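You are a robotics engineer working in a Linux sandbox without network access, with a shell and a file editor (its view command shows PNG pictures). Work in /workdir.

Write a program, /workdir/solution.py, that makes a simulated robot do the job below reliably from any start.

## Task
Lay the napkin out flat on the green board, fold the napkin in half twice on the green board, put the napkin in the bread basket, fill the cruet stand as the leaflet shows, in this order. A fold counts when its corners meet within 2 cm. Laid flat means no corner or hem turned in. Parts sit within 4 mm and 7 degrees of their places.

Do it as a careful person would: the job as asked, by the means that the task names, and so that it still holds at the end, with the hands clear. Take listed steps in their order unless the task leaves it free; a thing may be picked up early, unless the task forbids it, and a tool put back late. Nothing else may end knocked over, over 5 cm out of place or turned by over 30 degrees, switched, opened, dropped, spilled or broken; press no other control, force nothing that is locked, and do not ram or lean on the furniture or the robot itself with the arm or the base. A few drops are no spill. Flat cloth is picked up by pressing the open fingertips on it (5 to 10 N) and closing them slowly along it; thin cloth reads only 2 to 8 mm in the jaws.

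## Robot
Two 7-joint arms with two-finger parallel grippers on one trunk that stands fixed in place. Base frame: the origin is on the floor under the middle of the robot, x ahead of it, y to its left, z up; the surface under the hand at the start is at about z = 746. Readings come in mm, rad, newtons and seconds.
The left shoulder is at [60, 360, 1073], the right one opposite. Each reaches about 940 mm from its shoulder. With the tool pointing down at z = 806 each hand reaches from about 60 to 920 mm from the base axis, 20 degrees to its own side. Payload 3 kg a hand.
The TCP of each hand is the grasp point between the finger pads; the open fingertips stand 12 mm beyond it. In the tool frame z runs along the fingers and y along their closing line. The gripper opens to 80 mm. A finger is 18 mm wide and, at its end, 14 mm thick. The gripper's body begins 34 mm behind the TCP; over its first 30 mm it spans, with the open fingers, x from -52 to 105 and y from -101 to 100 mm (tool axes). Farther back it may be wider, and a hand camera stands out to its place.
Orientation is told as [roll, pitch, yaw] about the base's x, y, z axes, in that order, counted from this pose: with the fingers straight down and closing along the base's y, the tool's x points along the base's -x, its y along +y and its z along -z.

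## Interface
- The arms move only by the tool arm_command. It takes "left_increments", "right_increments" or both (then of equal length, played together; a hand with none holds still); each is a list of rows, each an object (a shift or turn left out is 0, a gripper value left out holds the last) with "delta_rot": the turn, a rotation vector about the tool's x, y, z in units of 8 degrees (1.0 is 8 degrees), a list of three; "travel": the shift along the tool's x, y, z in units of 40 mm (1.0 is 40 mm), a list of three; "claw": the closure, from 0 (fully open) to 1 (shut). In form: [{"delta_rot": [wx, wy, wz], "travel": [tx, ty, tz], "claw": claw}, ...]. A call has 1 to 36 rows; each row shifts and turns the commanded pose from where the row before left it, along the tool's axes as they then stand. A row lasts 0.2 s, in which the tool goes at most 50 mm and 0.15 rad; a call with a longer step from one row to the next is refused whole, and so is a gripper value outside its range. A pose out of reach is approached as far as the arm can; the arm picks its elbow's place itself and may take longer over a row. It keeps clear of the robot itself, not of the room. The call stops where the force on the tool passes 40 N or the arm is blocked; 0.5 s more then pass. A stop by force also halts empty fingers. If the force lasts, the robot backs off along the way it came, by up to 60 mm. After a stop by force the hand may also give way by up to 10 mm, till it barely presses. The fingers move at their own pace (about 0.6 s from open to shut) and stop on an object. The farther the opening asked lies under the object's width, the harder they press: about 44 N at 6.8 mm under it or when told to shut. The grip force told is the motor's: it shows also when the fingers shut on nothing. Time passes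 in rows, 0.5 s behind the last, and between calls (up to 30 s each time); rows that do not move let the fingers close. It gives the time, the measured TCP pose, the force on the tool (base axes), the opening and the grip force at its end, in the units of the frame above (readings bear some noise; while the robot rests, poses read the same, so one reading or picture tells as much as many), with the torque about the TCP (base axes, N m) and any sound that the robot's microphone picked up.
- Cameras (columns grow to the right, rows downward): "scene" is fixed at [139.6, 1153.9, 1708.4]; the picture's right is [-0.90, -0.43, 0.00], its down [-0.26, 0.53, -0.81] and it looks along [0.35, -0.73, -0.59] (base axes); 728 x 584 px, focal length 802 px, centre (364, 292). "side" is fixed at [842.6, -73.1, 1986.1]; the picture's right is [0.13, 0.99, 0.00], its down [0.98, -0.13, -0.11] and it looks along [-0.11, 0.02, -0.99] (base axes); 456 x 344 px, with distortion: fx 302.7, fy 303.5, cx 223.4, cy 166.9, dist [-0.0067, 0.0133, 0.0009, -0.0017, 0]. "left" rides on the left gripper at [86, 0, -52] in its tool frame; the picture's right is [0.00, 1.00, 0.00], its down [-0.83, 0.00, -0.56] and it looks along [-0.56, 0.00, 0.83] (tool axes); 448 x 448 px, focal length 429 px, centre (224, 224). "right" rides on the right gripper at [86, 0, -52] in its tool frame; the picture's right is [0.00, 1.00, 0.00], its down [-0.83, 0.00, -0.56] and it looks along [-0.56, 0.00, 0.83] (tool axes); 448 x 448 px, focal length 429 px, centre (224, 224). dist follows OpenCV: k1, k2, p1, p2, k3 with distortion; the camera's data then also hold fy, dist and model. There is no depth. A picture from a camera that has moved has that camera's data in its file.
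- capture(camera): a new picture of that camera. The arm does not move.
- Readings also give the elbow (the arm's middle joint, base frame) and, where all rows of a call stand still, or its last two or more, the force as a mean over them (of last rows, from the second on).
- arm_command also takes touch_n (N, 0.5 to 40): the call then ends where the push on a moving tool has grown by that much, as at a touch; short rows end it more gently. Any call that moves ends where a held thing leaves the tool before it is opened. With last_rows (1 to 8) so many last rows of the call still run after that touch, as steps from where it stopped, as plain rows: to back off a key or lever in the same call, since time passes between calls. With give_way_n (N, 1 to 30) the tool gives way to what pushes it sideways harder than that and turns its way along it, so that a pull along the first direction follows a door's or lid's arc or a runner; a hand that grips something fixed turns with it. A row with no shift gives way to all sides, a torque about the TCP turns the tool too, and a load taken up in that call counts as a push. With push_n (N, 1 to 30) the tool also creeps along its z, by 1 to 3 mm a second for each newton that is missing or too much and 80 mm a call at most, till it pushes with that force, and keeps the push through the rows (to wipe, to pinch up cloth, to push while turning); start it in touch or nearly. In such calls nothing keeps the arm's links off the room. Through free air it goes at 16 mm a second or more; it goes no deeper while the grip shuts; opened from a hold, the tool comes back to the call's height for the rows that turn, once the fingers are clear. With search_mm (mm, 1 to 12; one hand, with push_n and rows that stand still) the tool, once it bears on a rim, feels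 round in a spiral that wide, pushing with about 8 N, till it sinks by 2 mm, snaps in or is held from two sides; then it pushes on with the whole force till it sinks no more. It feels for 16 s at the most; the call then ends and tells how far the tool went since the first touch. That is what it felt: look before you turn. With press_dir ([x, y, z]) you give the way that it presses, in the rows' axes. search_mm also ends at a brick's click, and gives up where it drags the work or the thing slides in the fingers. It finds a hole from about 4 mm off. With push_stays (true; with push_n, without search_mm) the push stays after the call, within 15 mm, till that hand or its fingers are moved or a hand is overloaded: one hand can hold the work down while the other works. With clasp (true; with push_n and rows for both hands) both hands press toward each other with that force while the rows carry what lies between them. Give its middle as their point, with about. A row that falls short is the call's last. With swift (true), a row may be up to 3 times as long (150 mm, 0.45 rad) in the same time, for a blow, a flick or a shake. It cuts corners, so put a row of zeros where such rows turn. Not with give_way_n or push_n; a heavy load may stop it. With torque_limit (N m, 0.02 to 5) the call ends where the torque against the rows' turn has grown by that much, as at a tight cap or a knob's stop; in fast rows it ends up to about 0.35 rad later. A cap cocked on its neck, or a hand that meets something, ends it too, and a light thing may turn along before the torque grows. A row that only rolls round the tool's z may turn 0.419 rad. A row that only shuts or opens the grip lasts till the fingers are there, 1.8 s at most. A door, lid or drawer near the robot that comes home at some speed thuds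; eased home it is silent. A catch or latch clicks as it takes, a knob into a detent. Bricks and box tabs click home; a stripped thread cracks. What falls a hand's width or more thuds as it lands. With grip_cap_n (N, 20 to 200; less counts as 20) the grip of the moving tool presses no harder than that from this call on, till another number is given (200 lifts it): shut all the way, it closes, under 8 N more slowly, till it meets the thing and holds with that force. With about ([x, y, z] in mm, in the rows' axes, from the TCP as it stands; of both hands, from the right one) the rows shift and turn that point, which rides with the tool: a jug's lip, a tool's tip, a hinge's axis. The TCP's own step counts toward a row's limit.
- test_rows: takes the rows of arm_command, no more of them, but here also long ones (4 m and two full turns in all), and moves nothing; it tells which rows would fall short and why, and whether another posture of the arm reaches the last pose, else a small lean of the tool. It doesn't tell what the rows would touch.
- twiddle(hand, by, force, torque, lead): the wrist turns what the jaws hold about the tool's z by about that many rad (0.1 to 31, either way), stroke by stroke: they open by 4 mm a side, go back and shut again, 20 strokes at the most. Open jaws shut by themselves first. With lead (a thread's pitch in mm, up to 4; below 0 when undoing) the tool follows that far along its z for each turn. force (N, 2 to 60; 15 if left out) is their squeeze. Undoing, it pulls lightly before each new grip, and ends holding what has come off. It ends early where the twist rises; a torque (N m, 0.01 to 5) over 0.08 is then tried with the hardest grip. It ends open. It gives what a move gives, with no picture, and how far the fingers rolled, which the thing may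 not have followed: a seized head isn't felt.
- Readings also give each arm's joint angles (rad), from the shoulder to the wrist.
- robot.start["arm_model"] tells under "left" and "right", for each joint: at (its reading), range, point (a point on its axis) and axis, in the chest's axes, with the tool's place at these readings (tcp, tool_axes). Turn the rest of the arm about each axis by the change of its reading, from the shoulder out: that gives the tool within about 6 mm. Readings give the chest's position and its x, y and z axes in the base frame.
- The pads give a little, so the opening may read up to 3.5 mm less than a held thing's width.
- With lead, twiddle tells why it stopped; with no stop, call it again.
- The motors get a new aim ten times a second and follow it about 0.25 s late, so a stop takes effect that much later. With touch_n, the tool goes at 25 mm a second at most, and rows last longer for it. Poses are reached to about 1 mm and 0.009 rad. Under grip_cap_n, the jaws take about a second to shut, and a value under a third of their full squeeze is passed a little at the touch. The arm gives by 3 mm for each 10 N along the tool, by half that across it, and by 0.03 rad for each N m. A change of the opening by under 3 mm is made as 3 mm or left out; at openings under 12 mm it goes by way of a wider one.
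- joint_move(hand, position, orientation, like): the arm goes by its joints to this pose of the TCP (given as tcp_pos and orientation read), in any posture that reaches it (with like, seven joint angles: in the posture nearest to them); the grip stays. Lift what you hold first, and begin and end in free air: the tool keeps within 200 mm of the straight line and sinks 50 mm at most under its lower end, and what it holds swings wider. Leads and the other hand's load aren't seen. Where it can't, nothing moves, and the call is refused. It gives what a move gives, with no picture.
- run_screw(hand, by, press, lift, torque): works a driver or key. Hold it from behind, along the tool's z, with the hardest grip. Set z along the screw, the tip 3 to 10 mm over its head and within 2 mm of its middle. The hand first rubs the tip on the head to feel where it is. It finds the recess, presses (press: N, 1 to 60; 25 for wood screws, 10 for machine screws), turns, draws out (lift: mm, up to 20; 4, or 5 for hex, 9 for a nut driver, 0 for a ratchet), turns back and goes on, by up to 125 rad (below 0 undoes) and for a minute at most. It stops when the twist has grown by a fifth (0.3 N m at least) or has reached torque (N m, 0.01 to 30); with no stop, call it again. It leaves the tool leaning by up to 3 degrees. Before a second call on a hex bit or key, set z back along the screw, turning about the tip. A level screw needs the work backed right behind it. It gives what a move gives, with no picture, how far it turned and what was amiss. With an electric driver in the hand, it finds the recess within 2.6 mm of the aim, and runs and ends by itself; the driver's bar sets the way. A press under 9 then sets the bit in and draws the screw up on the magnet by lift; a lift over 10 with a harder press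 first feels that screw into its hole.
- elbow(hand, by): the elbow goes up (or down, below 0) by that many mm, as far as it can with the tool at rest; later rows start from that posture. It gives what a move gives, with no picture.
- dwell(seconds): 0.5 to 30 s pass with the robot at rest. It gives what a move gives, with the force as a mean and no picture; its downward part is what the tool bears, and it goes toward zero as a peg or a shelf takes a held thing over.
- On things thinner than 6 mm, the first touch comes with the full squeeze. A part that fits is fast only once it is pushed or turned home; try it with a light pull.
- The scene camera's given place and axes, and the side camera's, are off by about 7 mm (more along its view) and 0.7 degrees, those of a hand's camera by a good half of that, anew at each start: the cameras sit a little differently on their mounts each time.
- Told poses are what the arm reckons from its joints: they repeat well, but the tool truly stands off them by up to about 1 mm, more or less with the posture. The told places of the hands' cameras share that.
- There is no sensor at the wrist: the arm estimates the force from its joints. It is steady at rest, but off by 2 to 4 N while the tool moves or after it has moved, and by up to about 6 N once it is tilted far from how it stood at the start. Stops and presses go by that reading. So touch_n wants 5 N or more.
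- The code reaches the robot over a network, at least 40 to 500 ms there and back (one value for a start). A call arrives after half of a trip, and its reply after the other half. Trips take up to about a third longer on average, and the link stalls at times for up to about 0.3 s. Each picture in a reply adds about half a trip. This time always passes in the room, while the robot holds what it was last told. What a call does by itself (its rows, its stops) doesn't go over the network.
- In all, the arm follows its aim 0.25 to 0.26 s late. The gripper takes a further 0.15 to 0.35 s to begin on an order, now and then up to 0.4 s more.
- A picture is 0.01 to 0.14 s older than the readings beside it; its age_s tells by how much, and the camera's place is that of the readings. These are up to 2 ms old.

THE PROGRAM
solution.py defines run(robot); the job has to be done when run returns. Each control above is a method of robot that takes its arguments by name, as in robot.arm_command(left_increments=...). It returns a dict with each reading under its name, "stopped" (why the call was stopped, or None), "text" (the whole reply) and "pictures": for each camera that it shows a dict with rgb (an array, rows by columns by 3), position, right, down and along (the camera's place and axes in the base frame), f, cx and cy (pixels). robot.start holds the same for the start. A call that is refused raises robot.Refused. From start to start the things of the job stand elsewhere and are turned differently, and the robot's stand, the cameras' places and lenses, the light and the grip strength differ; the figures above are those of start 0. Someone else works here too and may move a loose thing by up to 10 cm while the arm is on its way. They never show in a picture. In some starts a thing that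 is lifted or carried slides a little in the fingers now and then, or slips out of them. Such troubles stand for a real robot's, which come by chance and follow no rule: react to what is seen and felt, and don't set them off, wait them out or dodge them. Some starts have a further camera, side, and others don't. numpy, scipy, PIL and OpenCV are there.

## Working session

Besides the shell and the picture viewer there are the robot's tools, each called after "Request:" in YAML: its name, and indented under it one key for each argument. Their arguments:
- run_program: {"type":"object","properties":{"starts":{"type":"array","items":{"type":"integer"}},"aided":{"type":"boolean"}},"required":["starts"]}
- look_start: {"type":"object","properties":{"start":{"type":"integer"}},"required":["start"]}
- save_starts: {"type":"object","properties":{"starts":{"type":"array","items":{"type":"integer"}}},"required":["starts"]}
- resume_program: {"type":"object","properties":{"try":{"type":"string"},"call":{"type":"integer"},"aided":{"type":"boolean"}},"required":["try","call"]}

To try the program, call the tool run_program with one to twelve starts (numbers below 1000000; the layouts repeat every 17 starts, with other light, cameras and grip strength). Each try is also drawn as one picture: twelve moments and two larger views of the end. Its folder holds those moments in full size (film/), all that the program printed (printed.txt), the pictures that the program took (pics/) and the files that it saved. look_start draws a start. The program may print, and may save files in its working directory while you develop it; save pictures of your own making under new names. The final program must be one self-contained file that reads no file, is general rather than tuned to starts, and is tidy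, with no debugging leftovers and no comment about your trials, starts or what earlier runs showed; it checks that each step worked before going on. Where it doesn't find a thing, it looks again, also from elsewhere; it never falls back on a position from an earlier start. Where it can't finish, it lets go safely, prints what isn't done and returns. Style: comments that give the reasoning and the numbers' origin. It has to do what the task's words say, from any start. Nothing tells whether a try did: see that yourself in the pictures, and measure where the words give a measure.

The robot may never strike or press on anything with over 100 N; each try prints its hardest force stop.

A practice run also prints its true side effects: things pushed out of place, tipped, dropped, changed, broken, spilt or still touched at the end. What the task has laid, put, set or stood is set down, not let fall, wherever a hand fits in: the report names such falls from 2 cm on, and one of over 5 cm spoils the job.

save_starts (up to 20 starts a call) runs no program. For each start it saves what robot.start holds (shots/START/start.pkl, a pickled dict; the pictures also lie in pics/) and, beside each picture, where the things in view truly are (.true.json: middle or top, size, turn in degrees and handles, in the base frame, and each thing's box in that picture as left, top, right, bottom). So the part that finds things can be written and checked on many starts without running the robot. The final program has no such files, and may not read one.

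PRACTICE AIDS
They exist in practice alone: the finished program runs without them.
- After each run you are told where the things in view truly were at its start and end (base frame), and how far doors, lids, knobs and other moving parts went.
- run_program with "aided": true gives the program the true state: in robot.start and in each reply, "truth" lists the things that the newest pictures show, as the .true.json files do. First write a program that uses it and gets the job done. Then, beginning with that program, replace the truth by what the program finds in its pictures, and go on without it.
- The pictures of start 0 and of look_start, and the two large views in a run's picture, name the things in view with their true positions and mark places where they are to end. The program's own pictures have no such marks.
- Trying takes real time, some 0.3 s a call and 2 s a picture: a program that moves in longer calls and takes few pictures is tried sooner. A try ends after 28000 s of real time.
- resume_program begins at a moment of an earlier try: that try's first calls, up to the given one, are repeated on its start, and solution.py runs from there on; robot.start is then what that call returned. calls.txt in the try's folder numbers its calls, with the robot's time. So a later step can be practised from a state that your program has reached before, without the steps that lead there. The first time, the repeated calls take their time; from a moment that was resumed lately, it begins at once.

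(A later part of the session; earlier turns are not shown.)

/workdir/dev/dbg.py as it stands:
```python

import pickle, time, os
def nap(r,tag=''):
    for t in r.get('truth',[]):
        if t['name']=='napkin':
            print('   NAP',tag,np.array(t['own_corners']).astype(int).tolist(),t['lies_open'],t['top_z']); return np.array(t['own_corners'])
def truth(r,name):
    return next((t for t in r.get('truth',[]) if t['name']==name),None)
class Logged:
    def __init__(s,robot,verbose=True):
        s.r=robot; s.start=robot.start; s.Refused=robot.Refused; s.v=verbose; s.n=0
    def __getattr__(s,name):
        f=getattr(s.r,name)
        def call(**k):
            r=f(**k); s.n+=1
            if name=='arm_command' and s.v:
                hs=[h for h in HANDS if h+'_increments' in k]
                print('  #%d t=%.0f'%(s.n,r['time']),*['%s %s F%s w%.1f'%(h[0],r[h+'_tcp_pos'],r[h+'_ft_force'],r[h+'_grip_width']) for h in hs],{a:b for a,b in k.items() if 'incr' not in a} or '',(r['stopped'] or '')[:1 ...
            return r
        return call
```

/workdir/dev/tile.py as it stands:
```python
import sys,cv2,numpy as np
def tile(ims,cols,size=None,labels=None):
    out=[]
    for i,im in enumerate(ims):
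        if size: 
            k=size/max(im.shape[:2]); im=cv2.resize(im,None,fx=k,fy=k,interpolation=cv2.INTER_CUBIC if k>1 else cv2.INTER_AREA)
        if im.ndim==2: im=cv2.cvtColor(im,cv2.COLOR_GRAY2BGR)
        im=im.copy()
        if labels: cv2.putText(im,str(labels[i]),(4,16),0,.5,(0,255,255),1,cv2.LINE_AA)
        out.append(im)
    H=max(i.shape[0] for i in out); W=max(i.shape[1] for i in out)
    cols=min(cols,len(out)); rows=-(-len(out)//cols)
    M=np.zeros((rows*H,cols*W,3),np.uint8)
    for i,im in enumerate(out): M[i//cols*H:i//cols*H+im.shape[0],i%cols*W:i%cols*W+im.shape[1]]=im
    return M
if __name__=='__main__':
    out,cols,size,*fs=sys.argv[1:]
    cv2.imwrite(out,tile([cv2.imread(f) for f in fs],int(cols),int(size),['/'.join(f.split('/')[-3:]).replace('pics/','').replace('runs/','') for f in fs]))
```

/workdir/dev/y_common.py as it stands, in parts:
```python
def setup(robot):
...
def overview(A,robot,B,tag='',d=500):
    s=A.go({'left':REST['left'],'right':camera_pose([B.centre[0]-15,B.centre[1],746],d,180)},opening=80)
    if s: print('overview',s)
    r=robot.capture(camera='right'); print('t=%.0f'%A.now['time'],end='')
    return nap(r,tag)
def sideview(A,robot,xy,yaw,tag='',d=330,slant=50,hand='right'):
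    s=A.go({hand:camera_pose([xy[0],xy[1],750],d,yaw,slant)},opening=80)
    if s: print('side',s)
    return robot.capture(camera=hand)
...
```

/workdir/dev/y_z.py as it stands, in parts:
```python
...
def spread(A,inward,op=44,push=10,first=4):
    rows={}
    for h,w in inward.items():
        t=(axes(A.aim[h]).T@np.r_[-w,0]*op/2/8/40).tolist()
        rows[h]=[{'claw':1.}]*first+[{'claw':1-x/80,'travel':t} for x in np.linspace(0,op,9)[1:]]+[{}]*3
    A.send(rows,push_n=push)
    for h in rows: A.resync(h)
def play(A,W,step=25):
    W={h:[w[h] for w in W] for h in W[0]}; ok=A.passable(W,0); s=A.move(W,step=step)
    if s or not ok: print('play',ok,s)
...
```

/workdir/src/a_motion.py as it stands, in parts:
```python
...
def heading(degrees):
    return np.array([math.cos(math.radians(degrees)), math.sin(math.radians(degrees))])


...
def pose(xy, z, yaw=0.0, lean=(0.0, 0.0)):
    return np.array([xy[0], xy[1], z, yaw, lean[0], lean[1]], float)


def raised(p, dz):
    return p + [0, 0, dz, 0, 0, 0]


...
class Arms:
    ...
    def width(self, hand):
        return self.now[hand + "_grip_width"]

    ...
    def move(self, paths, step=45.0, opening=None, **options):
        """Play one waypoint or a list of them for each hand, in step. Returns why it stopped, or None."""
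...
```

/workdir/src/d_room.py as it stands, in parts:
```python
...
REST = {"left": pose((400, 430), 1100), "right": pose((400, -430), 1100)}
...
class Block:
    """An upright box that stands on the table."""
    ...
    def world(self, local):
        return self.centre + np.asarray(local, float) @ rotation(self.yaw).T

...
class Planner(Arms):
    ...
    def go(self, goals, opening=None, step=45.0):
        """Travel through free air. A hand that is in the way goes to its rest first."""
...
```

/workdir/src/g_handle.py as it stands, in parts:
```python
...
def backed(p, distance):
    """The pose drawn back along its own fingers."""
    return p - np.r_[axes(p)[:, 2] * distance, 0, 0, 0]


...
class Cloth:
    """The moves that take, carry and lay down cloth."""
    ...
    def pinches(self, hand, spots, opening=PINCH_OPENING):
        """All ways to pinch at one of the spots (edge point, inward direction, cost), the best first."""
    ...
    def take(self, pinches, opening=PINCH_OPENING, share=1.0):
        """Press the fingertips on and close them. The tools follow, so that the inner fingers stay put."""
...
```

```bash
cd /workdir && cat dev/exp.sh dev/y_common.py dev/y_pair.py dev/y_z.py dev/y12.py
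```

```text
#!/bin/bash
# usage: dev/exp.sh file.py  -> solution.py = sources + debug helpers + experiment
cd /workdir; cat src/[a-y]_*.py dev/dbg.py "$@" > solution.py; python3 -m py_compile solution.py
def setup(robot):
    A=Planner(robot)
    r=robot.capture(camera='scene')
    t=truth(r,'green board') or truth(robot.start,'green board')
    B=Block((t.get('top') or t['centre'])[:2],0,(205,210),746)
    k=truth(r,'bread basket')
    A.obstacles=[Block(B.world((0,612)),0,(600,400),885),LeafletZone(B)]
    if k: A.obstacles.append(Block((k.get('top') or k['centre'])[:2],k['yaw'],(123,123),782))
    return A,B
def pinch_options(A,hand,xy,closing,op,spread=(0,10,-10,20,-20,30,-30,45,-45),z0=746):
    ps=[];cost=[]
    for d in spread:
        for k in (-360,-180,0,180):
            yaw=wrap(closing+d-90)+k
            for lean in (0,8,-8,16,-16,24,-24,32,-32):
                ps.append(pose(xy,z0+13,yaw,heading(yaw)*lean)); cost.append(abs(d)+1.5*abs(lean))
    ps=np.array(ps);cost=np.array(cost)
    ok=reach_left(hand,ps)>8
    ps,cost=ps[ok],cost[ok]
    ok=A.clearance(ps,op)>6
    ps,cost=ps[ok],cost[ok]
    return ps[np.argsort(cost)]
def back(p,d): 
    q=p.copy(); q[:3]-=axes(p)[:,2]*d; return q
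def pinch(A,ps,op,push=7,n=8):
    s=A.go({h:back(p,45) for h,p in ps.items()},opening=op)
    if s: print('go',s); raise SystemExit
    A.move({h:back(p,3) for h,p in ps.items()},step=20)
    A.grip(list(ps),[op]*2+list(np.linspace(op,0,n+1))[1:]+[0,0],push_n=push,grip_cap_n=20)
    print('pinch',[(h,p.round().tolist(),A.width(h),A.at(h)[2].round(1)) for h,p in ps.items()])
def overview(A,robot,B,tag='',d=500):
    s=A.go({'left':REST['left'],'right':camera_pose([B.centre[0]-15,B.centre[1],746],d,180)},opening=80)
    if s: print('overview',s)
    r=robot.capture(camera='right'); print('t=%.0f'%A.now['time'],end='')
    return nap(r,tag)
def sideview(A,robot,xy,yaw,tag='',d=330,slant=50,hand='right'):
    s=A.go({hand:camera_pose([xy[0],xy[1],750],d,yaw,slant)},opening=80)
    if s: print('side',s)
    return robot.capture(camera=hand)
def close_rows(A,h,w,op,n,share):
    """share: how much of op/2 the tool travels along w while closing"""
    t=axes(A.aim[h]).T@np.r_[w,0]*(share*op/2/n/40)
    rows=[{'claw':1-op/80}]*2+[{'claw':1-x/80,'travel':t.tolist()} for x in np.linspace(op,0,n+1)[1:]]+[{'claw':1}]*2
    return rows
def corner_spots(tip,e1,e2,prefer):
    """closing from along e1 (prefer=-45) to along e2 (+45)"""
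    diag=unit(e1+e2); s=np.sign(e1[0]*e2[1]-e1[1]*e2[0]); out=[]
    for phi in (-45,-30,-15,0,15,30,45):
        d=heading(bearing(diag)+s*phi); n=heading(bearing(d)-90*s*np.sign(phi))
        out.append((tip+n*20*abs(phi)/45,d,abs(phi-prefer)*.5))
    return out
def pair_plan(C,spots,ends,z,lean=(0,0),keep=False):
    """spots: hand->spots; ends: hand->xy"""
    mid={h:spots[h][len(spots[h])//2][0] for h in HANDS}; best={}
    for h,o in (HANDS,HANDS[::-1]):
        s=bearing(mid[o]-mid[h]); rho=wrap(bearing(ends[o]-ends[h])-s); L=[]
        for p in C.pinches(h,spots[h])[:8]:
            delta=rho+wrap(s-p.pose[3],180)
            L+=[(p.cost+c,p,q) for c,q in C.holds(h,ends[h],z,p.pose[3]+delta,lean)[:4]]
        best[h]=sorted(L,key=lambda x:x[0])[:14]
    for a,b in sorted(itertools.product(best['left'],best['right']),key=lambda ab:ab[0][0]+ab[1][0]):
        if gap_between_arms(a[1].pose,b[1].pose)>10 and gap_between_arms(a[2],b[2])>10:
            print('plan',a[0],a[1].pose.round(),a[2].round(),b[0],b[1].pose.round(),b[2].round())
            return {'left':a[1],'right':b[1]},{'left':a[2],'right':b[2]}
    print('no plan',len(best['left']),len(best['right'])); raise SystemExit
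def iron(A,C,h,tip,out,z=746,gap=2,force=10,yaws=None):
    best=None
    for yaw in yaws or [wrap(bearing(out),180)+k for k in (-180,0,180)]:
        L=C.holds(h,tip-out*22,z+13.5+gap,yaw,opening=0)
        if L and (best is None or L[0][0]<best[0]): best=L[0]
    q=best[1]; s=q.copy(); s[:2]=tip-out*75
    print('iron',q.round(),A.go({h:raised(s,40)},opening=0))
    A.move({h:[s,q]},step=12); A.grip([h],[0]*4,push_n=force); A.move({h:raised(A.aim[h],50)},step=25)
def fold(A,C,robot,K,moves,prefer,height=85,endlean=25,z=766):
    """moves: hand->(corner, partner along moving hem, target corner, target's partner)"""
    P={};Q={}
    for h,(i,j,k,l) in moves.items():
        e1,e2=unit(K[j]-K[i]),unit(K[k]-K[i]); f1,f2=unit(K[l]-K[k]),-e2
        best=None
        for p in C.pinches(h,corner_spots(K[i],e1,e2,prefer[h]))[:8]:
            closed=p.pose[:2]+p.inward*22; ab=np.linalg.solve(np.column_stack([e1,e2]),closed-K[i])
            L=C.holds(h,K[k]+ab[0]*f1+ab[1]*f2,z,p.pose[3],-e2*endlean)
            if L and (best is None or L[0][0]+p.cost<best[0]): best=(L[0][0]+p.cost,p,L[0][1])
        P[h],Q[h]=best[1:]; print(h,best[0],P[h].pose.round(),Q[h].round())
    ok=C.take(P); print(ok,[A.width(h) for h in HANDS])
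    if not ok: raise SystemExit
    W={}
    for h in P:
        s=A.aim[h]; W[h]=[]
        for t,up in ((.03,.3),(.15,.65),(.35,.95),(.55,1),(.8,.75),(.95,.35),(1,0)):
            W[h].append(raised(s+(Q[h]-s)*t,up*height))
    print(A.passable(W,0),A.move(W,step=20))
    return P,Q
def carry(A,goal,rise):
    """swing the pair to goal poses keeping their distance"""
    s=dict(A.aim); W={h:[] for h in HANDS}; half=norm(s['left'][:2]-s['right'][:2])/2
    b0=bearing(s['left']-s['right']); b1=bearing(goal['left']-goal['right'])
    for t in np.linspace(0,1,7)[1:]:
        m={h:s[h]+(goal[h]-s[h])*t for h in HANDS}; mid=(m['left'][:2]+m['right'][:2])/2
        for h,k in zip(HANDS,(1,-1)):
            m[h][:2]=mid+k*half*heading(b0+wrap(b1-b0)*t); W[h].append(m[h])
    print('carry',A.passable(W,0),A.move(W,step=30))
def midfold(A,C,robot,a,b,end_mid,end_line,travel,drop,op=44,lean=0):
    """a: left hand's point, b: right hand's; end_line: bearing right->left at the end; travel: unit"""
    n=heading(bearing(a-b)+90); half=norm(a-b)/2; cand={}
    for h,xy,k in (('left',a,1),('right',b,-1)):
        e=end_mid+k*half*heading(end_line); cand[h]=[]
        for p in C.pinches(h,[(xy-n*(7+op/2),n,0)],op)[:18]:
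            rho=wrap(end_line-bearing(a-b))
            cand[h]+=[(c+p.cost,p,q) for c,q in C.holds(h,e,766,p.pose[3]+rho,rotation(rho)@p.pose[4:]*.5,opening=24)[:4]]
    for l,r in sorted(itertools.product(cand['left'],cand['right']),key=lambda x:x[0][0]+x[1][0]):
        if gap_between_arms(l[1].pose,r[1].pose)>5 and gap_between_arms(l[2],r[2])>5: break
    else: print('none'); raise SystemExit
    P={'left':l[1],'right':r[1]}; Q={'left':l[2],'right':r[2]}
    print([(P[h].pose.round().tolist(),Q[h].round().tolist()) for h in HANDS])
    ok=C.take(P,op,0.01); print(ok,[A.width(h) for h in HANDS])
    if not ok: raise SystemExit
    A.move({h:raised(A.aim[h],drop+20) for h in HANDS},step=20)
    nap(robot.capture(camera='scene'),'hang')
    at=lambda d,z:{h:Q[h]+np.r_[-travel*d,z,0,0,0] for h in HANDS}
    carry(A,at(drop+50,drop+15),0)
    W=[at(drop+20,drop-10),at(70,45),at(30,12),at(0,0)]
    print(A.move({h:[w[h] for w in W] for h in HANDS},step=20))
    nap(robot.capture(camera='scene'),'laid')
    A.grip(HANDS,[20,20])
    A.move({h:A.aim[h]+np.r_[travel*25,45,0,0,0] for h in HANDS},step=15)
def reachable(h,p):
    p=p.copy(); d=unit(p[:2]-SHOULDER[h][:2])
    for _ in range(14):
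        if not -99<reach_left(h,p)<15: break
        p[4:]+=4*d
    return p
def rows_to(A,h,goal):
    a=A.aim[h]; R=axes(a)
    return [{'travel':(R.T@(goal[:3]-a[:3])/40).tolist(),'delta_rot':(Rotation.from_matrix(R.T@axes(goal)).as_rotvec(degrees=True)/8).tolist()}]
def release(A,inward,op=44,push=4):
    rows={}
    for h,w in inward.items():
        t=(axes(A.aim[h]).T@np.r_[-w,0]*op/2/8/40).tolist()
        rows[h]=[{'claw':1.}]*3+[{'claw':1-x/80,'travel':t} for x in np.linspace(0,op,9)[1:]]+[{}]*2
    A.send(rows,push_n=push)
    for h in rows: A.resync(h)
    A.move({h:backed(A.aim[h],45) for h in rows},step=25)
def zfold(A,C,robot,P,travel,hem,L,inset,ident,back=(0,0)):
    """P pinches held; final travel direction (bearing); hem = wanted middle of the lower hem; L = hanging length"""
    s=dict(A.aim); half=norm(s['left'][:2]-s['right'][:2])/2; b0=bearing(s['left']-s['right']); b1=travel-90; rho=wrap(b1-b0); t=heading(travel)
    Q={h:C.holds(h,hem-t*inset+k*half*heading(b1),764,s[h][3]+rho,rotation(rho)@s[h][4:])[0][1] for h,k in zip(HANDS,(1,-1))}
    print('Q',[Q[h].round().tolist() for h in HANDS],'gap',gap_between_arms(Q['left'],Q['right']))
    def at(d,z,k=0):
        out={}
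        for h in HANDS:
            q=Q[h]+np.r_[-t*(d-inset),z,0,0,0]; q[4:]*=max(k,half<80); out[h]=reachable(h,q)
        return out
    def play(W,step=25):
        W={h:[w[h] for w in W] for h in HANDS}; print('play',A.passable(W,0),A.move(W,step=step))
    A.move({h:raised(A.aim[h],25) for h in HANDS},step=15)
    mid=(s['left'][:2]+s['right'][:2])/2; body=heading(b0-90)
    play([{h:s[h]+np.r_[body*L*.35,L*.75,0,0,0] for h in HANDS},{h:s[h]+np.r_[body*L*.35,L+15,0,0,0] for h in HANDS}],35)
    carry(A,at(-50,L+10),0)
    nap(robot.capture(camera='scene'),'hang')
    play([at(-25,L-25),at(70,L-85),at(185,L-175),at(185,L-185),at(130,100,.5),at(80,70,1)])
    K=nap(robot.capture(camera='scene'),'half')[:,:2]; robot.capture(camera='left'); robot.capture(camera='right')
    shift=(K[ident[0]]+K[ident[1]])/2-hem+np.array(back); print('shift',shift)
    for h in HANDS: Q[h][:2]+=shift
    play([at(inset+12,25,1),at(inset,6,1),at(inset,0,1)],15)
    nap(robot.capture(camera='scene'),'down')
    release(A,{h:rotation(A.aim[h][3]-P[h].pose[3])@P[h].inward for h in HANDS})
def level_pose(C,h,xy,z,yaw,opening=44,leans=(0,8,-8,16,-16,24,-24,32,-32)):
    ps=np.array([pose(xy,z,yaw+t,heading(yaw+t)*k) for t in (0,8,-8,16,-16) for k in leans]); cost=np.array([abs(t)*2+abs(k) for t in (0,8,-8,16,-16) for k in leans])
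    g=C.feasible(h,ps,opening)
    return ps[g][np.argmin(cost[g])] if g.any() else None
def spread(A,inward,op=44,push=10,first=4):
    rows={}
    for h,w in inward.items():
        t=(axes(A.aim[h]).T@np.r_[-w,0]*op/2/8/40).tolist()
        rows[h]=[{'claw':1.}]*first+[{'claw':1-x/80,'travel':t} for x in np.linspace(0,op,9)[1:]]+[{}]*3
    A.send(rows,push_n=push)
    for h in rows: A.resync(h)
def play(A,W,step=25):
    W={h:[w[h] for w in W] for h in W[0]}; ok=A.passable(W,0); s=A.move(W,step=step)
    if s or not ok: print('play',ok,s)
def zfold1(A,C,robot,K,held,free,travel,hem,S,short=0):
    """held: hand->corner id, free: hand->the corner it is to meet"""
    o={'left':'right','right':'left'}; t=heading(travel); b1=travel-90
    b0=bearing(K[held['left']]-K[held['right']]); rho=wrap(b1-b0); P={};off={};Q={}
    for h,k in zip(HANDS,(1,-1)):
        i=held[h]; e1,e2=unit(K[held[o[h]]]-K[i]),unit(K[free[h]]-K[i])
        for p in C.pinches(h,corner_spots(K[i],e1,e2,0)):
            f=rotation(rho)@(p.pose[:2]+p.inward*22-K[i])
            q=level_pose(C,h,hem+k*166*heading(b1)+f,763,p.pose[3]+rho)
            if q is not None: P[h],off[h],Q[h]=p,f,q; break
    print('P',[P[h].pose.round().tolist() for h in HANDS],'Q',[Q[h].round().tolist() for h in HANDS])
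    ok=C.take(P); print(ok,[A.width(h) for h in HANDS])
    if not ok: raise SystemExit
    s=dict(A.aim); L=305; inset=36
    def at(d,z,k=0):
        out={}
        for h in HANDS:
            q=Q[h]+np.r_[-t*(d-inset),z,0,0,0]; q[4:]*=k; out[h]=reachable(h,q)
        return out
    body=heading(b0-90)
    A.move({h:raised(A.aim[h],25) for h in HANDS},step=15)
    play(A,[{h:s[h]+np.r_[body*L*.35,L*.75,0,0,0] for h in HANDS},{h:s[h]+np.r_[body*L*.35,L+20,0,0,0] for h in HANDS}],35)
    carry(A,at(-70,L+10),0); S('hang')
    play(A,[at(-55,L-25),at(0,L-55),at(100,L-100),at(200,L-165),at(205,L-185),at(150,120,.5),at(100,85,1),at(62,35,1)])
    for d,z in ((8,12),(0,0)):
        K=S('half')[:,:2]
        for h in HANDS: Q[h][:2]=K[free[h]]+off[h]*(1-short/51)
        play(A,[at(inset+d,z,1)],12)
    S('down')
    spread(A,{h:rotation(A.aim[h][3]-P[h].pose[3])@P[h].inward for h in HANDS}); S('open')
    for h in HANDS: robot.capture(camera=h)
    A.move({h:backed(A.aim[h],45) for h in HANDS},step=25)
def zfold1s(A,C,robot,K,held,free,travel,hem,S,short=0,push=10):
    o={'left':'right','right':'left'}; t=heading(travel); b1=wrap(travel-90-90,180)+90
    b0=bearing(K[held['left']]-K[held['right']]); rho=wrap(b1-b0); P={};off={};Q={}
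    for h,k in zip(HANDS,(1,-1)):
        i=held[h]; e1=unit(K[held[o[h]]]-K[i]); e2=heading(bearing(e1)+90); e2*=np.sign(e2@(K[free[h]]-K[i]))
        for p in C.pinches(h,[(K[i]+22*e1,e2,0)]):
            f=rotation(rho)@(p.pose[:2]+p.inward*22-K[i])
            q=level_pose(C,h,hem+k*166*heading(b1)+f,763,p.pose[3]+rho)
            if q is not None: P[h],off[h],Q[h]=p,f,q; break
    print('P',[P[h].pose.round().tolist() for h in HANDS],'Q',[Q[h].round().tolist() for h in HANDS])
    ok=C.take(P); print(ok,[A.width(h) for h in HANDS])
    if not ok: raise SystemExit
    s=dict(A.aim); L=285; inset=51
    def at(d,z,k=0):
        out={}
        for h in HANDS:
            q=Q[h]+np.r_[-t*(d-inset),z,0,0,0]; q[4:]*=k; out[h]=reachable(h,q)
        return out
    body=e2
    A.move({h:raised(A.aim[h],25) for h in HANDS},step=15)
    play(A,[{h:s[h]+np.r_[body*L*.35,L*.75,0,0,0] for h in HANDS},{h:s[h]+np.r_[body*L*.35,L+25,0,0,0] for h in HANDS}],35)
    carry(A,at(-70,L+20),0); S('hang')
    play(A,[at(-55,L-15),at(0,L-45),at(100,L-90),at(190,L-150),at(195,L-170)]); K=S('laid')[:,:2]
    for h in HANDS: Q[h][:2]=K[free[h]]+off[h]+t*short
    play(A,[at(150,115,.5),at(105,85,1),at(72,40,1)])
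    for d,z in ((8,12),(0,0)):
        K=S('half')[:,:2]
        for h in HANDS: Q[h][:2]=K[free[h]]+off[h]+t*short
        play(A,[at(inset+d,z,1)],12)
    S('down')
    spread(A,{h:rotation(A.aim[h][3]-P[h].pose[3])@P[h].inward for h in HANDS},push=push); S('open')
    for h in HANDS: robot.capture(camera=h)
    A.move({h:backed(A.aim[h],45) for h in HANDS},step=25)
def arc(total=336,base=32,extra=4):
    """(ahead of the pinch, fingertip height)"""
    r=total/2+8-base; out=[]
    for a in np.radians([8,25,45,68,90]): out.append((r-(r+extra*math.sin(a)**2-2)*math.cos(a),(r+extra*math.sin(a)**2-2)*math.sin(a)))
    for a in np.radians([110,130,150,168]): out.append((r-(r-16+extra*math.sin(a)**2)*math.cos(a),16+(r-16+extra*math.sin(a)**2)*math.sin(a)))
    return out,2*r-16
def zfold1t(A,C,robot,K,held,free,travel,hem,S,push=10,toe=25,base=52):
    o={'left':'right','right':'left'}; t=heading(travel); b1=wrap(travel-90-90,180)+90
    b0=bearing(K[held['left']]-K[held['right']]); rho=wrap(b1-b0); P={};off={};Q={}; side={'left':1,'right':-1}
    for h,k in zip(HANDS,(1,-1)):
        i=held[h]; e1=unit(K[held[o[h]]]-K[i]); e2=heading(bearing(e1)+90); e2*=np.sign(e2@(K[free[h]]-K[i]))
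        for p in C.pinches(h,[(K[i]+22*e1,e2,0)]):
            f=rotation(rho)@(22*e1+base*e2)
            q=level_pose(C,h,hem+k*164*heading(b1)+f,763,p.pose[3]+rho,leans=(p.pose[4:]@heading(p.pose[3]),))
            if q is not None: P[h],off[h],Q[h]=p,f,q; break
    print('P',[P[h].pose.round().tolist() for h in HANDS],'Q',[Q[h].round().tolist() for h in HANDS])
    ok=C.take(P); print(ok,[A.width(h) for h in HANDS])
    if not ok: raise SystemExit
    s=dict(A.aim); L=336-base
    def at(d,z,k=0,lean=0):
        out={}
        for h in HANDS:
            q=Q[h]+np.r_[-t*(d-base)-side[h]*heading(b1)*7*k,z,side[h]*toe*k,t*lean]; out[h]=reachable(h,q)
        return out
    A.move({h:raised(A.aim[h],25) for h in HANDS},step=15)
    play(A,[{h:s[h]+np.r_[e2*L*.35,L*.75,0,0,0] for h in HANDS},{h:s[h]+np.r_[e2*L*.35,L+25,0,0,0] for h in HANDS}],35)
    carry(A,at(-25,L+25,1),0); S('hang'); [robot.capture(camera=h) for h in HANDS]
    r=176-base
    play(A,[at(-15,L,1),at(40,L-40,1),at(130,L-100,.5),at(190,r+15),at(175,r+2)]); K=S('laid')[:,:2]
    k=(K[free['left']]+K[free['right']])/2
    k=K[free['right']]+heading(b1)*166
    mid=(Q['left'][:2]+Q['right'][:2])/2
    for h in HANDS: Q[h][:2]+=k-t*base-mid
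    play(A,[at(160+(r-14)*math.cos(a),14+(r-14)*math.sin(a),0,k) for a,k in zip(np.radians([90,110,130,150,166]),(0,5,10,15,18))]); K=S('near')[:,:2]
    [robot.capture(camera=h) for h in HANDS]
    play(A,[at(base-3,12,0,12),at(base,0)],10)
    S('down'); [robot.capture(camera=h) for h in HANDS]
    spread(A,{h:rotation(A.aim[h][3]-P[h].pose[3])@P[h].inward for h in HANDS},push=push); S('open')
    A.move({h:backed(A.aim[h],45) for h in HANDS},step=25)
def zfold1d(A,C,robot,K,held,free,travel,hem,S,push=10,toe=55,base=36,slack=16,path=((200,138),(172,124),(130,108),(98,76),(70,38),(46,13)),over=3):
    o={'left':'right','right':'left'}; t=heading(travel); b1=wrap(travel-90-90,180)+90
    b0=bearing(K[held['left']]-K[held['right']]); rho=wrap(b1-b0); P={};Q={}; side={'left':1,'right':-1}
    for h,k in zip(HANDS,(1,-1)):
        i=held[h]; e1=unit(K[held[o[h]]]-K[i]); e2=heading(bearing(e1)+90); e2*=np.sign(e2@(K[free[h]]-K[i]))
        for p in C.pinches(h,corner_spots(K[i],e1,e2,0)):
            q=level_pose(C,h,hem+k*168*heading(b1)+rotation(rho)@(base*e1+base*e2),763,p.pose[3]+rho)
            if q is not None: P[h],Q[h]=p,q; break
    print('P',[P[h].pose.round().tolist() for h in HANDS],'Q',[Q[h].round().tolist() for h in HANDS])
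    ok=C.take(P); print(ok,[A.width(h) for h in HANDS],'apart',norm(A.aim['left'][:2]-A.aim['right'][:2]))
    if not ok: raise SystemExit
    s=dict(A.aim); L=296
    def at(d,z,k=0,j=0):
        out={}
        for h in HANDS:
            q=Q[h]+np.r_[-t*(d-base)-side[h]*heading(b1)*slack/2*k,z,side[h]*toe*k,0,0]; q[4:]*=j; out[h]=reachable(h,q)
        return out
    A.move({h:raised(A.aim[h],25) for h in HANDS},step=15)
    play(A,[{h:s[h]+np.r_[e2*L*.35,L*.75,0,0,0] for h in HANDS},{h:s[h]+np.r_[e2*L*.35,L+25,0,0,0] for h in HANDS}],35)
    carry(A,at(-25,L+20,1),0); S('hang'); [robot.capture(camera=h) for h in HANDS]
    play(A,[at(-15,L-5,1),at(40,L-45,1),at(130,L-105,.5),at(*path[0])]); K=S('laid')[:,:2]
    k=(K[free['left']]+K[free['right']])/2; line=bearing(K[free['left']]-K[free['right']]); half=norm(Q['left'][:2]-Q['right'][:2])/2
    for h in HANDS: Q[h][:2]=k-t*(base-over)+side[h]*half*heading(line)
    play(A,[at(d,z,0,j) for (d,z),j in zip(path[1:-1],(0,.5,1,1))]); K=S('near')[:,:2]
    [robot.capture(camera=h) for h in HANDS]
    play(A,[at(*path[-1],0,1),at(base,0,0,1)],10)
    S('down'); [robot.capture(camera=h) for h in HANDS]
    spread(A,{h:rotation(A.aim[h][3]-P[h].pose[3])@P[h].inward for h in HANDS},push=push); S('open')
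    A.move({h:backed(A.aim[h],45) for h in HANDS},step=25)
def run(robot):
    robot=Logged(robot,0); A,B=setup(robot); C=Cloth(A,B)
    S=lambda tag:nap(robot.capture(camera='scene'),tag)
    A.obstacles=A.obstacles[1:]+[Block(B.world((0,628)),0,(600,400),885)]
    K=S('start')[:,:2]
    zfold1d(A,C,robot,K,{'left':0,'right':1},{'left':3,'right':2},180,B.world((-140,-15)),S)
    overview(A,robot,B)
    sideview(A,robot,B.world((-80,-150)),100,d=240,slant=55)
```

```bash
cd /workdir && cat dev/dbg.py dev/y10.py dev/y13.py dev/base.py dev/w1.py dev/last.sh dev/pics.sh; ls runs/037_start0 runs/037_start0/pics; tail -5 runs/037_start0/calls.txt; cat runs/037_start0/printed.txt | tail -20; cat shots/0/pics/000_scene.true.json | head -c 3000
```

```text
import pickle, time, os
def nap(r,tag=''):
    for t in r.get('truth',[]):
        if t['name']=='napkin':
            print('   NAP',tag,np.array(t['own_corners']).astype(int).tolist(),t['lies_open'],t['top_z']); return np.array(t['own_corners'])
def truth(r,name):
    return next((t for t in r.get('truth',[]) if t['name']==name),None)
class Logged:
    def __init__(s,robot,verbose=True):
        s.r=robot; s.start=robot.start; s.Refused=robot.Refused; s.v=verbose; s.n=0
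    def __getattr__(s,name):
        f=getattr(s.r,name)
        def call(**k):
            r=f(**k); s.n+=1
            if name=='arm_command' and s.v:
                hs=[h for h in HANDS if h+'_increments' in k]
                print('  #%d t=%.0f'%(s.n,r['time']),*['%s %s F%s w%.1f'%(h[0],r[h+'_tcp_pos'],r[h+'_ft_force'],r[h+'_grip_width']) for h in hs],{a:b for a,b in k.items() if 'incr' not in a} or '',(r['stopped'] or '')[:110])
            return r
        return call
def release2(A,inward,op=44,push=6,tilt=3):
    rows={}
    for h,w in inward.items():
        t=(axes(A.aim[h]).T@np.r_[-w,0]*op/2/8/40).tolist()
        rows[h]=[{'claw':1.}]*4+[{'claw':1-x/80,'travel':t} for x in np.linspace(0,op,9)[1:]]+[{}]*2
    A.send(rows,push_n=push)
    for h in rows: A.resync(h)
def run(robot):
    robot=Logged(robot,0); A,B=setup(robot); C=Cloth(A,B)
    S=lambda tag:nap(robot.capture(camera='scene'),tag)
    S('start'); print([A.aim[h].round().tolist() for h in HANDS])
    s=dict(A.aim); half=54; b0=bearing(s['left']-s['right']); body=heading(b0-90); L=305
    def at(u,z,k=0,v=-40):
        return {'left':pose(B.world((u,v+half)),764+z,-90,(-3*k,-9)),'right':pose(B.world((u,v-half)),764+z,90,(-3*k,24))}
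    def play(W,step=25):
        W={h:[w[h] for w in W] for h in HANDS}; print('play',A.passable(W,0),A.move(W,step=step))
    A.move({h:raised(A.aim[h],25) for h in HANDS},step=15)
    play([{h:s[h]+np.r_[body*L*.35,L*.75,0,0,0] for h in HANDS},{h:s[h]+np.r_[body*L*.35,L+30,0,0,0] for h in HANDS}],35)
    carry(A,at(-240,L+25),0); S('hang')
    play([at(-225,L-10),at(-170,L-40),at(-70,L-75)]); S('drag')
    play([at(70,L-150),at(85,L-175)]); K=S('laid')[:,:2]
    k=B.local((K[0]+K[3])/2); u=k[0]
    play([at(u+150,130,.5),at(u+100,90,1),at(u+62,35,1)]); K=S('half')[:,:2]; robot.capture(camera='left'); robot.capture(camera='right')
    k=B.local((K[0]+K[3])/2); u=k[0]; held=B.local((K[1]+K[2])/2); v=-40+k[1]-held[1]
    play([at(u+46,12,1,v),at(u+41,0,1,v)],12); S('down'); robot.capture(camera='left'); robot.capture(camera='right')
    release2(A,{h:heading(0) for h in HANDS}); S('open'); print([A.at(h).round(1).tolist() for h in HANDS]); robot.capture(camera='left'); robot.capture(camera='right')
    A.move({h:backed(A.aim[h],45) for h in HANDS},step=25); S('up')
    overview(A,robot,B)
    sideview(A,robot,B.world((u+60,-40)),100,d=260,slant=50)
    sideview(A,robot,B.world((u+40,-40)),0,d=260,slant=50)
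def run(robot):
    robot=Logged(robot,0); A,B=setup(robot); C=Cloth(A,B)
    S=lambda tag:nap(robot.capture(camera='scene'),tag)
    both=lambda:[robot.capture(camera=h) for h in HANDS]
    A.obstacles=A.obstacles[1:]+[Block(B.world((0,628)),0,(600,400),885)]
    K=S('start')[:,:2]; A.go({'right':REST['right']})
    K[3]=K[3]+(12,8)
    P={};n={};e={}
    for h,(i,j,k) in {'left':(0,1,3),'right':(1,0,2)}.items():
        e[h]=unit(K[j]-K[i]); n[h]=unit(K[k]-K[i])
        P[h]=C.pinches(h,[(K[i]+e[h]*20-n[h]*10,n[h],0)])[0]
    print([P[h].pose.round().tolist() for h in HANDS])
    ok=C.take(P); print(ok,[A.width(h) for h in HANDS]); S('taken')
    s=dict(A.aim); T={'left':K[3],'right':K[2]}; W={}; pts,D=arc()
    for h in HANDS:
        end=s[h].copy(); end[:2]=T[h]+e[h]*20-n[h]*32; end[2]=746+13.5+4; end=level_pose(C,h,end[:2],end[2],end[3],30); print(end.round())
        W[h]=[raised(s[h]+(end-s[h])*d/D,z) for d,z in pts]+[raised(end,12),end]
    print(A.passable(W,0),A.move({h:W[h][:5] for h in HANDS},step=20)); S('top')
    A.move({h:W[h][5:9] for h in HANDS},step=20); S('way'); both()
    A.move({h:W[h][9:] for h in HANDS},step=12); S('down'); both()
    A.grip(HANDS,[8,16,22,22]); S('open'); both()
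    A.move({h:A.aim[h]+np.r_[n[h]*24,0,0,0,0] for h in HANDS},step=8); S('p1'); both()
    A.move({h:A.aim[h]+np.r_[n[h]*24,0,0,0,0] for h in HANDS},step=8); S('p2'); both()
    A.move({h:backed(A.aim[h],45) for h in HANDS},step=25); S('up')
    overview(A,robot,B)
    sideview(A,robot,K[2],100,d=260,slant=50)
import glob,json,os,sys,pickle
import numpy as np,cv2
sys.path.insert(0,'/workdir/dev')
from tile import tile
exec(''.join(open(f).read() for f in sorted(glob.glob('/workdir/src/[a-y]_*.py'))))
def loadpic(f):
    d=json.load(open(f[:-4]+'.json')); d['rgb']=cv2.imread(f)[...,::-1].copy(); return d
def loadview(f): return View(loadpic(f))
def save(name,im): cv2.imwrite('/workdir/view/'+name+'.png',im[...,::-1] if im.ndim==3 else im)
from base import *
def rect(v,z,x0,x1,y0,y1,k=1.0):
    xs=np.arange(x1,x0,-1/k); ys=np.arange(y1,y0,-1/k)
    P=np.stack([*np.meshgrid(xs,ys,indexing='ij'),np.full((len(xs),len(ys)),z)],-1)
    p=v.project(P).astype(np.float32)
    return cv2.remap(v.rgb,p[...,0],p[...,1],cv2.INTER_CUBIC)
ims=[];L=[]
for r in ('027','029','030','032','034','036'):
    fs=[f for f in sorted(glob.glob(f'/workdir/runs/{r}_start0/pics/*_right.png')) if json.load(open(f[:-4]+'.json'))['position'][2]>1200]
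    v=loadview(fs[-1]); im=rect(v,750,400,800,-200,260)
    for x in range(0,400,20): cv2.line(im,(0,x),(8 if x%100 else 20,x),(255,255,0))
    f=im.astype(float); m=((f[...,0]-f[...,1])/(f[...,0]+f[...,1]+1)>-.06); m[:,:25]=0; m[:,-40:]=0; m[355:]=0
    lab,n=ndimage.label(m); m=lab==np.argmax(np.bincount(lab[lab>0]))
    print(r,cv2.minAreaRect(np.argwhere(m).astype(np.float32))[1],[int(m[:,c].sum()) for c in range(90,390,40)])
    ims.append(im[...,::-1]);L.append(r)
cv2.imwrite('/workdir/view/a.png',tile(ims,3,None,L))
#!/bin/bash
# dev/last.sh run cols size [from [to]] : tile the run's pictures
cd /workdir; d=$(ls -d runs/$1*); f=${4:-1}; t=${5:-999}
python3 dev/tile.py view/a.png $2 $3 $(ls $d/pics/*.png | grep -v /000_ | sed -n "${f},${t}p")
#!/bin/bash
# dev/pics.sh run-prefix lastN cols size
cd /workdir; python3 dev/tile.py view/a.png $3 $4 $(ls runs/$1*/pics/*.png | grep -v /000_ | sort | tail -$2)
runs/037_start0:
calls.txt
film
film.png
pics
printed.txt
solution.py

runs/037_start0/pics:
146_scene.json
146_scene.png
147_scene.json
147_scene.png
148_scene.json
148_scene.png
157_scene.json
157_scene.png
158_left.json
158_left.png
159_right.json
159_right.png
161_scene.json
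161_scene.png
163_scene.json
163_scene.png
164_left.json
164_left.png
165_right.json
165_right.png
167_scene.json
167_scene.png
168_left.json
168_left.png
169_right.json
169_right.png
171_scene.json
171_scene.png
174_right.json
174_right.png
177_right.json
177_right.png
133 240.3 s arm_command
134 247.9 s arm_command
135 248.2 s capture
136 252.2 s arm_command
137 252.5 s capture
   NAP start [[469, 190, 747], [451, -131, 749], [782, -152, 747], [791, 183, 755]] 0.98 758.0
P [[490.0, 169.0, 760.0, 57.0, 0.0, 0.0], [473.0, -112.0, 760.0, -48.0, 0.0, -0.0]] Q [[541.0, 157.0, 763.0, 60.0, 0.0, 0.0], [541.0, -107.0, 763.0, -45.0, 0.0, -0.0]]
True [2.0, 2.2] apart 254.65121244557233
carry True None
   NAP hang [[468, 141, 1061], [474, -102, 1059], [474, -155, 776], [509, 171, 772]] 0.11 1082.0
   NAP laid [[689, 159, 880], [703, -110, 880], [522, -161, 747], [505, 173, 747]] 0.62 903.0
   NAP near [[558, 141, 779], [584, -129, 781], [518, -163, 747], [516, 171, 747]] 0.51 804.0
   NAP down [[522, 142, 748], [550, -129, 747], [517, -161, 747], [515, 176, 747]] 0.49 766.0
   NAP open [[486, 160, 747], [520, -158, 747], [508, -160, 746], [491, 181, 746]] 0.51 762.0
t=248   NAP  [[487, 164, 747], [519, -159, 748], [507, -160, 747], [491, 177, 747]] 0.51 759.0
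{"time_s": 0.0, "things": [{"name": "napkin", "centre": [586.0, -309.0, 758.0], "corners": [[460.0, -348.0, 775.0], [648.0, -384.0, 748.0], [685.0, -262.0, 750.0], [512.0, -215.0, 741.0]], "top_z": 805.0, "own_corners": [[638.0, -295.0, 740.0], [674.0, -344.0, 762.0], [602.0, -392.0, 778.0], [512.0, -215.0, 741.0]], "lies_open": 0.29, "box": [421, 209, 531, 272]}, {"name": "green board", "top": [645.0, 40.0, 746.0], "size": [420.0, 410.0], "yaw": 90.0}, {"name": "bread basket", "top": [860.0, -352.0, 745.0], "size": [227.0, 227.0], "yaw": -89.0}, {"name": "cruet stand", "centre": [739.0, 482.0, 796.0], "size": [176.0, 120.0, 113.0], "yaw": -112.0, "tilt": 0, "foot_top_z": [740.0, 853.0], "box": [143, 408, 274, 511]}, {"name": "oil cruet", "centre": [476.0, 279.0, 810.0], "size": [42.0, 42.0, 140.0], "yaw": -132.0, "tilt": 0, "foot_top_z": [740.0, 880.0], "box": [400, 367, 427, 439]}, {"name": "chilli oil bottle", "centre": [731.0, 284.0, 789.0], "size": [26.0, 26.0, 98.0], "yaw": -150.0, "tilt": 0, "foot_top_z": [740.0, 838.0], "box": [268, 342, 285, 392]}, {"name": "vinegar cruet", "centre": [606.0, 373.0, 810.0], "size": [42.0, 42.0, 140.0], "yaw": -104.0, "tilt": 0, "foot_top_z": [740.0, 880.0], "box": [301, 379, 329, 452]}, {"name": "salt shaker", "centre": [603.0, 552.0, 773.0], "size": [33.0, 33.0, 66.0], "yaw": 129.0, "tilt": 0, "foot_top_z": [740.0, 806.0], "box": [245, 489, 271, 534]}, {"name": "toothpick holder", "centre": [612.0, 479.0, 771.0], "size": [32.0, 32.0, 62.0], "yaw": -154.0, "tilt": 0, "foot_top_z": [740.0, 802.0], "box": [267, 456, 290, 496]}, {"name": "pepper shaker", "centre": [548.0, 302.0, 773.0], "size": [33.0, 33.0, 66.0], "yaw": 99.0, "tilt": 0, "foot_top_z": [740.0, 806.0], "box": [357, 392, 377, 433]}, {"name": "cruet stand leaflet", "centre":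 [965.0, 375.0, 873.0], "size": [420.0, 193.0, 265.0], "yaw": -84.0, "tilt": 0, "foot_top_z": [740.0, 1005.0], "box": [0, 191, 240, 480]}]}
```

View /workdir/start0/pics/000_scene.png

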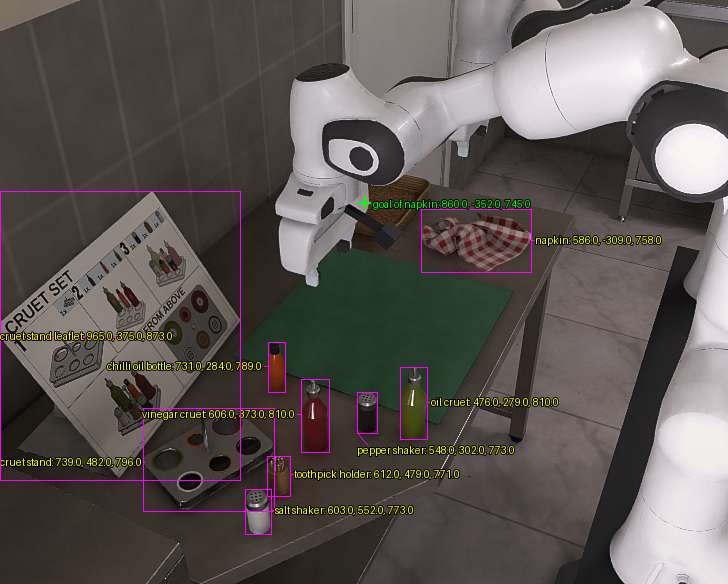

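```bash
cd /workdir && cat > dev/y14.py <<'EOF'
def run(robot):
    robot=Logged(robot,0); A,B=setup(robot); C=Cloth(A,B)
    S=lambda tag:nap(robot.capture(camera='scene'),tag)
    A.obstacles=A.obstacles[1:]+[Block(B.world((0,628)),0,(600,400),885)]
    K=S('start')[:,:2]; A.go({'right':REST['right']})
    h='right'; n=heading(93); edge=np.array([590.,-160.])
    P=[p for p in C.pinches(h,[(edge-n*10,n,0)]) if abs(p.pose[3])<30][0]; print(P.pose.round())
    print(C.take({h:P}),A.width(h)); S('taken')
    s=A.aim[h]; L=295; base=36
    hem=np.array([s[0],-90.]); t=heading(-90); Q=pose(hem-t*base,763,0)
    at=lambda d,z:{h:Q+np.r_[-t*(d-base),z,0,0,0]}
    A.move({h:raised(s,25)},step=15)
    play(A,[{h:s+np.r_[n*L*.35,L*.75,0,0,0]},{h:s+np.r_[n*L*.35,L+25,0,0,0]},at(-25,L+20)],35); S('hang')
    sideview(A,robot,hem,-90,d=520,slant=62,hand='left')
    A.go({'left':REST['left']})
    play(A,[at(-15,L-5),at(40,L-45),at(130,L-105),at(200,138)]); K=S('laid')[:,:2]; robot.capture(camera=h)
    k=(K[0]+K[3])/2
    Q[1]=k[1]+base-3
    play(A,[at(172,124),at(130,108),at(98,76),at(70,38)]); K=S('near')[:,:2]; robot.capture(camera=h)
    play(A,[at(46,13),at(base,0)],10); S('down'); robot.capture(camera=h)
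    spread(A,{h:-t}); S('open'); robot.capture(camera=h)
    A.move({h:backed(A.aim[h],45)},step=25)
    overview(A,robot,B)
    sideview(A,robot,(570,k[1]+40),100,d=240,slant=55)
    sideview(A,robot,(540,k[1]+60),0,d=240,slant=55)
EOF
dev/exp.sh dev/y_common.py dev/y_pair.py dev/y_z.py dev/y14.py
```

```text
(no output)
```

Request:
resume_program:
  try: "037_start0"
  call: 137
  aided: true

```text
start 0: the program ran to its end; ended at 316 s after 33 calls; force stops 0; side effects: none; picture: runs/038_start0/film.png
truly, at the start (base frame, mm): napkin middle [586.0, -309.0, 758.0], its own corners [[638.0, -295.0, 740.0], [674.0, -344.0, 762.0], [602.0, -392.0, 778.0], [512.0, -215.0, 741.0]], 29% lying open; green board top [645.0, 40.0, 746.0], turned 90.0 degrees; bread basket top [860.0, -352.0, 745.0], turned -89.0 degrees; cruet stand middle [739.0, 482.0, 796.0], turned -112.0 degrees; oil cruet middle [476.0, 279.0, 810.0], turned -132.0 degrees; chilli oil bottle middle [731.0, 284.0, 789.0], turned -150.0 degrees; vinegar cruet middle [606.0, 373.0, 810.0], turned -104.0 degrees; salt shaker middle [603.0, 552.0, 773.0], turned 129.0 degrees; toothpick holder middle [612.0, 479.0, 771.0], turned -154.0 degrees; pepper shaker middle [548.0, 302.0, 773.0], turned 99.0 degrees; cruet stand leaflet middle [965.0, 375.0, 873.0], turned -84.0 degrees
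truly, at the end (base frame, mm): napkin middle [608.0, -20.0, 755.0], its own corners [[495.0, -77.0, 747.0], [524.0, -75.0, 748.0], [554.0, -50.0, 747.0], [633.0, -108.0, 747.0]], 27% lying open; green board top [645.0, 40.0, 746.0], turned 90.0 degrees; bread basket top [860.0, -352.0, 745.0], turned -89.0 degrees; cruet stand middle [739.0, 482.0, 796.0], turned -112.0 degrees; oil cruet middle [476.0, 279.0, 810.0], turned -132.0 degrees; chilli oil bottle middle [731.0, 284.0, 789.0], turned -150.0 degrees; vinegar cruet middle [606.0, 373.0, 810.0], turned -104.0 degrees; salt shaker middle [603.0, 552.0, 773.0], turned 129.0 degrees; toothpick holder middle [612.0, 479.0, 771.0], turned -154.0 degrees; pepper shaker middle [548.0, 302.0, 773.0], turned 99.0 degrees
   NAP start [[487, 164, 747], [519, -159, 748], [507, -160, 747], [491, 177, 747]] 0.51 759.0
[ 589. -141.  760.    3.    0.    0.]
True 2.9
   NAP taken [[486, 161, 747], [548, -147, 781], [543, -151, 771], [490, 173, 747]] 0.47 781.0
   NAP hang [[533, -138, 766], [532, -124, 1092], [547, -155, 1062], [597, -153, 748]] 0.08 1092.0
   NAP laid [[496, -71, 748], [534, 97, 917], [537, 75, 887], [627, -81, 747]] 0.3 917.0
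   NAP near [[496, -71, 748], [538, -32, 803], [565, -25, 761], [628, -81, 747]] 0.28 812.0
   NAP down [[497, -77, 747], [541, -70, 767], [557, -47, 747], [635, -86, 747]] 0.26 791.0
   NAP open [[496, -78, 747], [528, -75, 748], [556, -50, 747], [633, -109, 747]] 0.27 790.0
t=306   NAP  [[495, -77, 747], [524, -75, 748], [554, -50, 747], [633, -108, 747]] 0.27 787.0
```

```bash
cd /workdir && dev/last.sh 038 4 480
```

```text
(no output)
```

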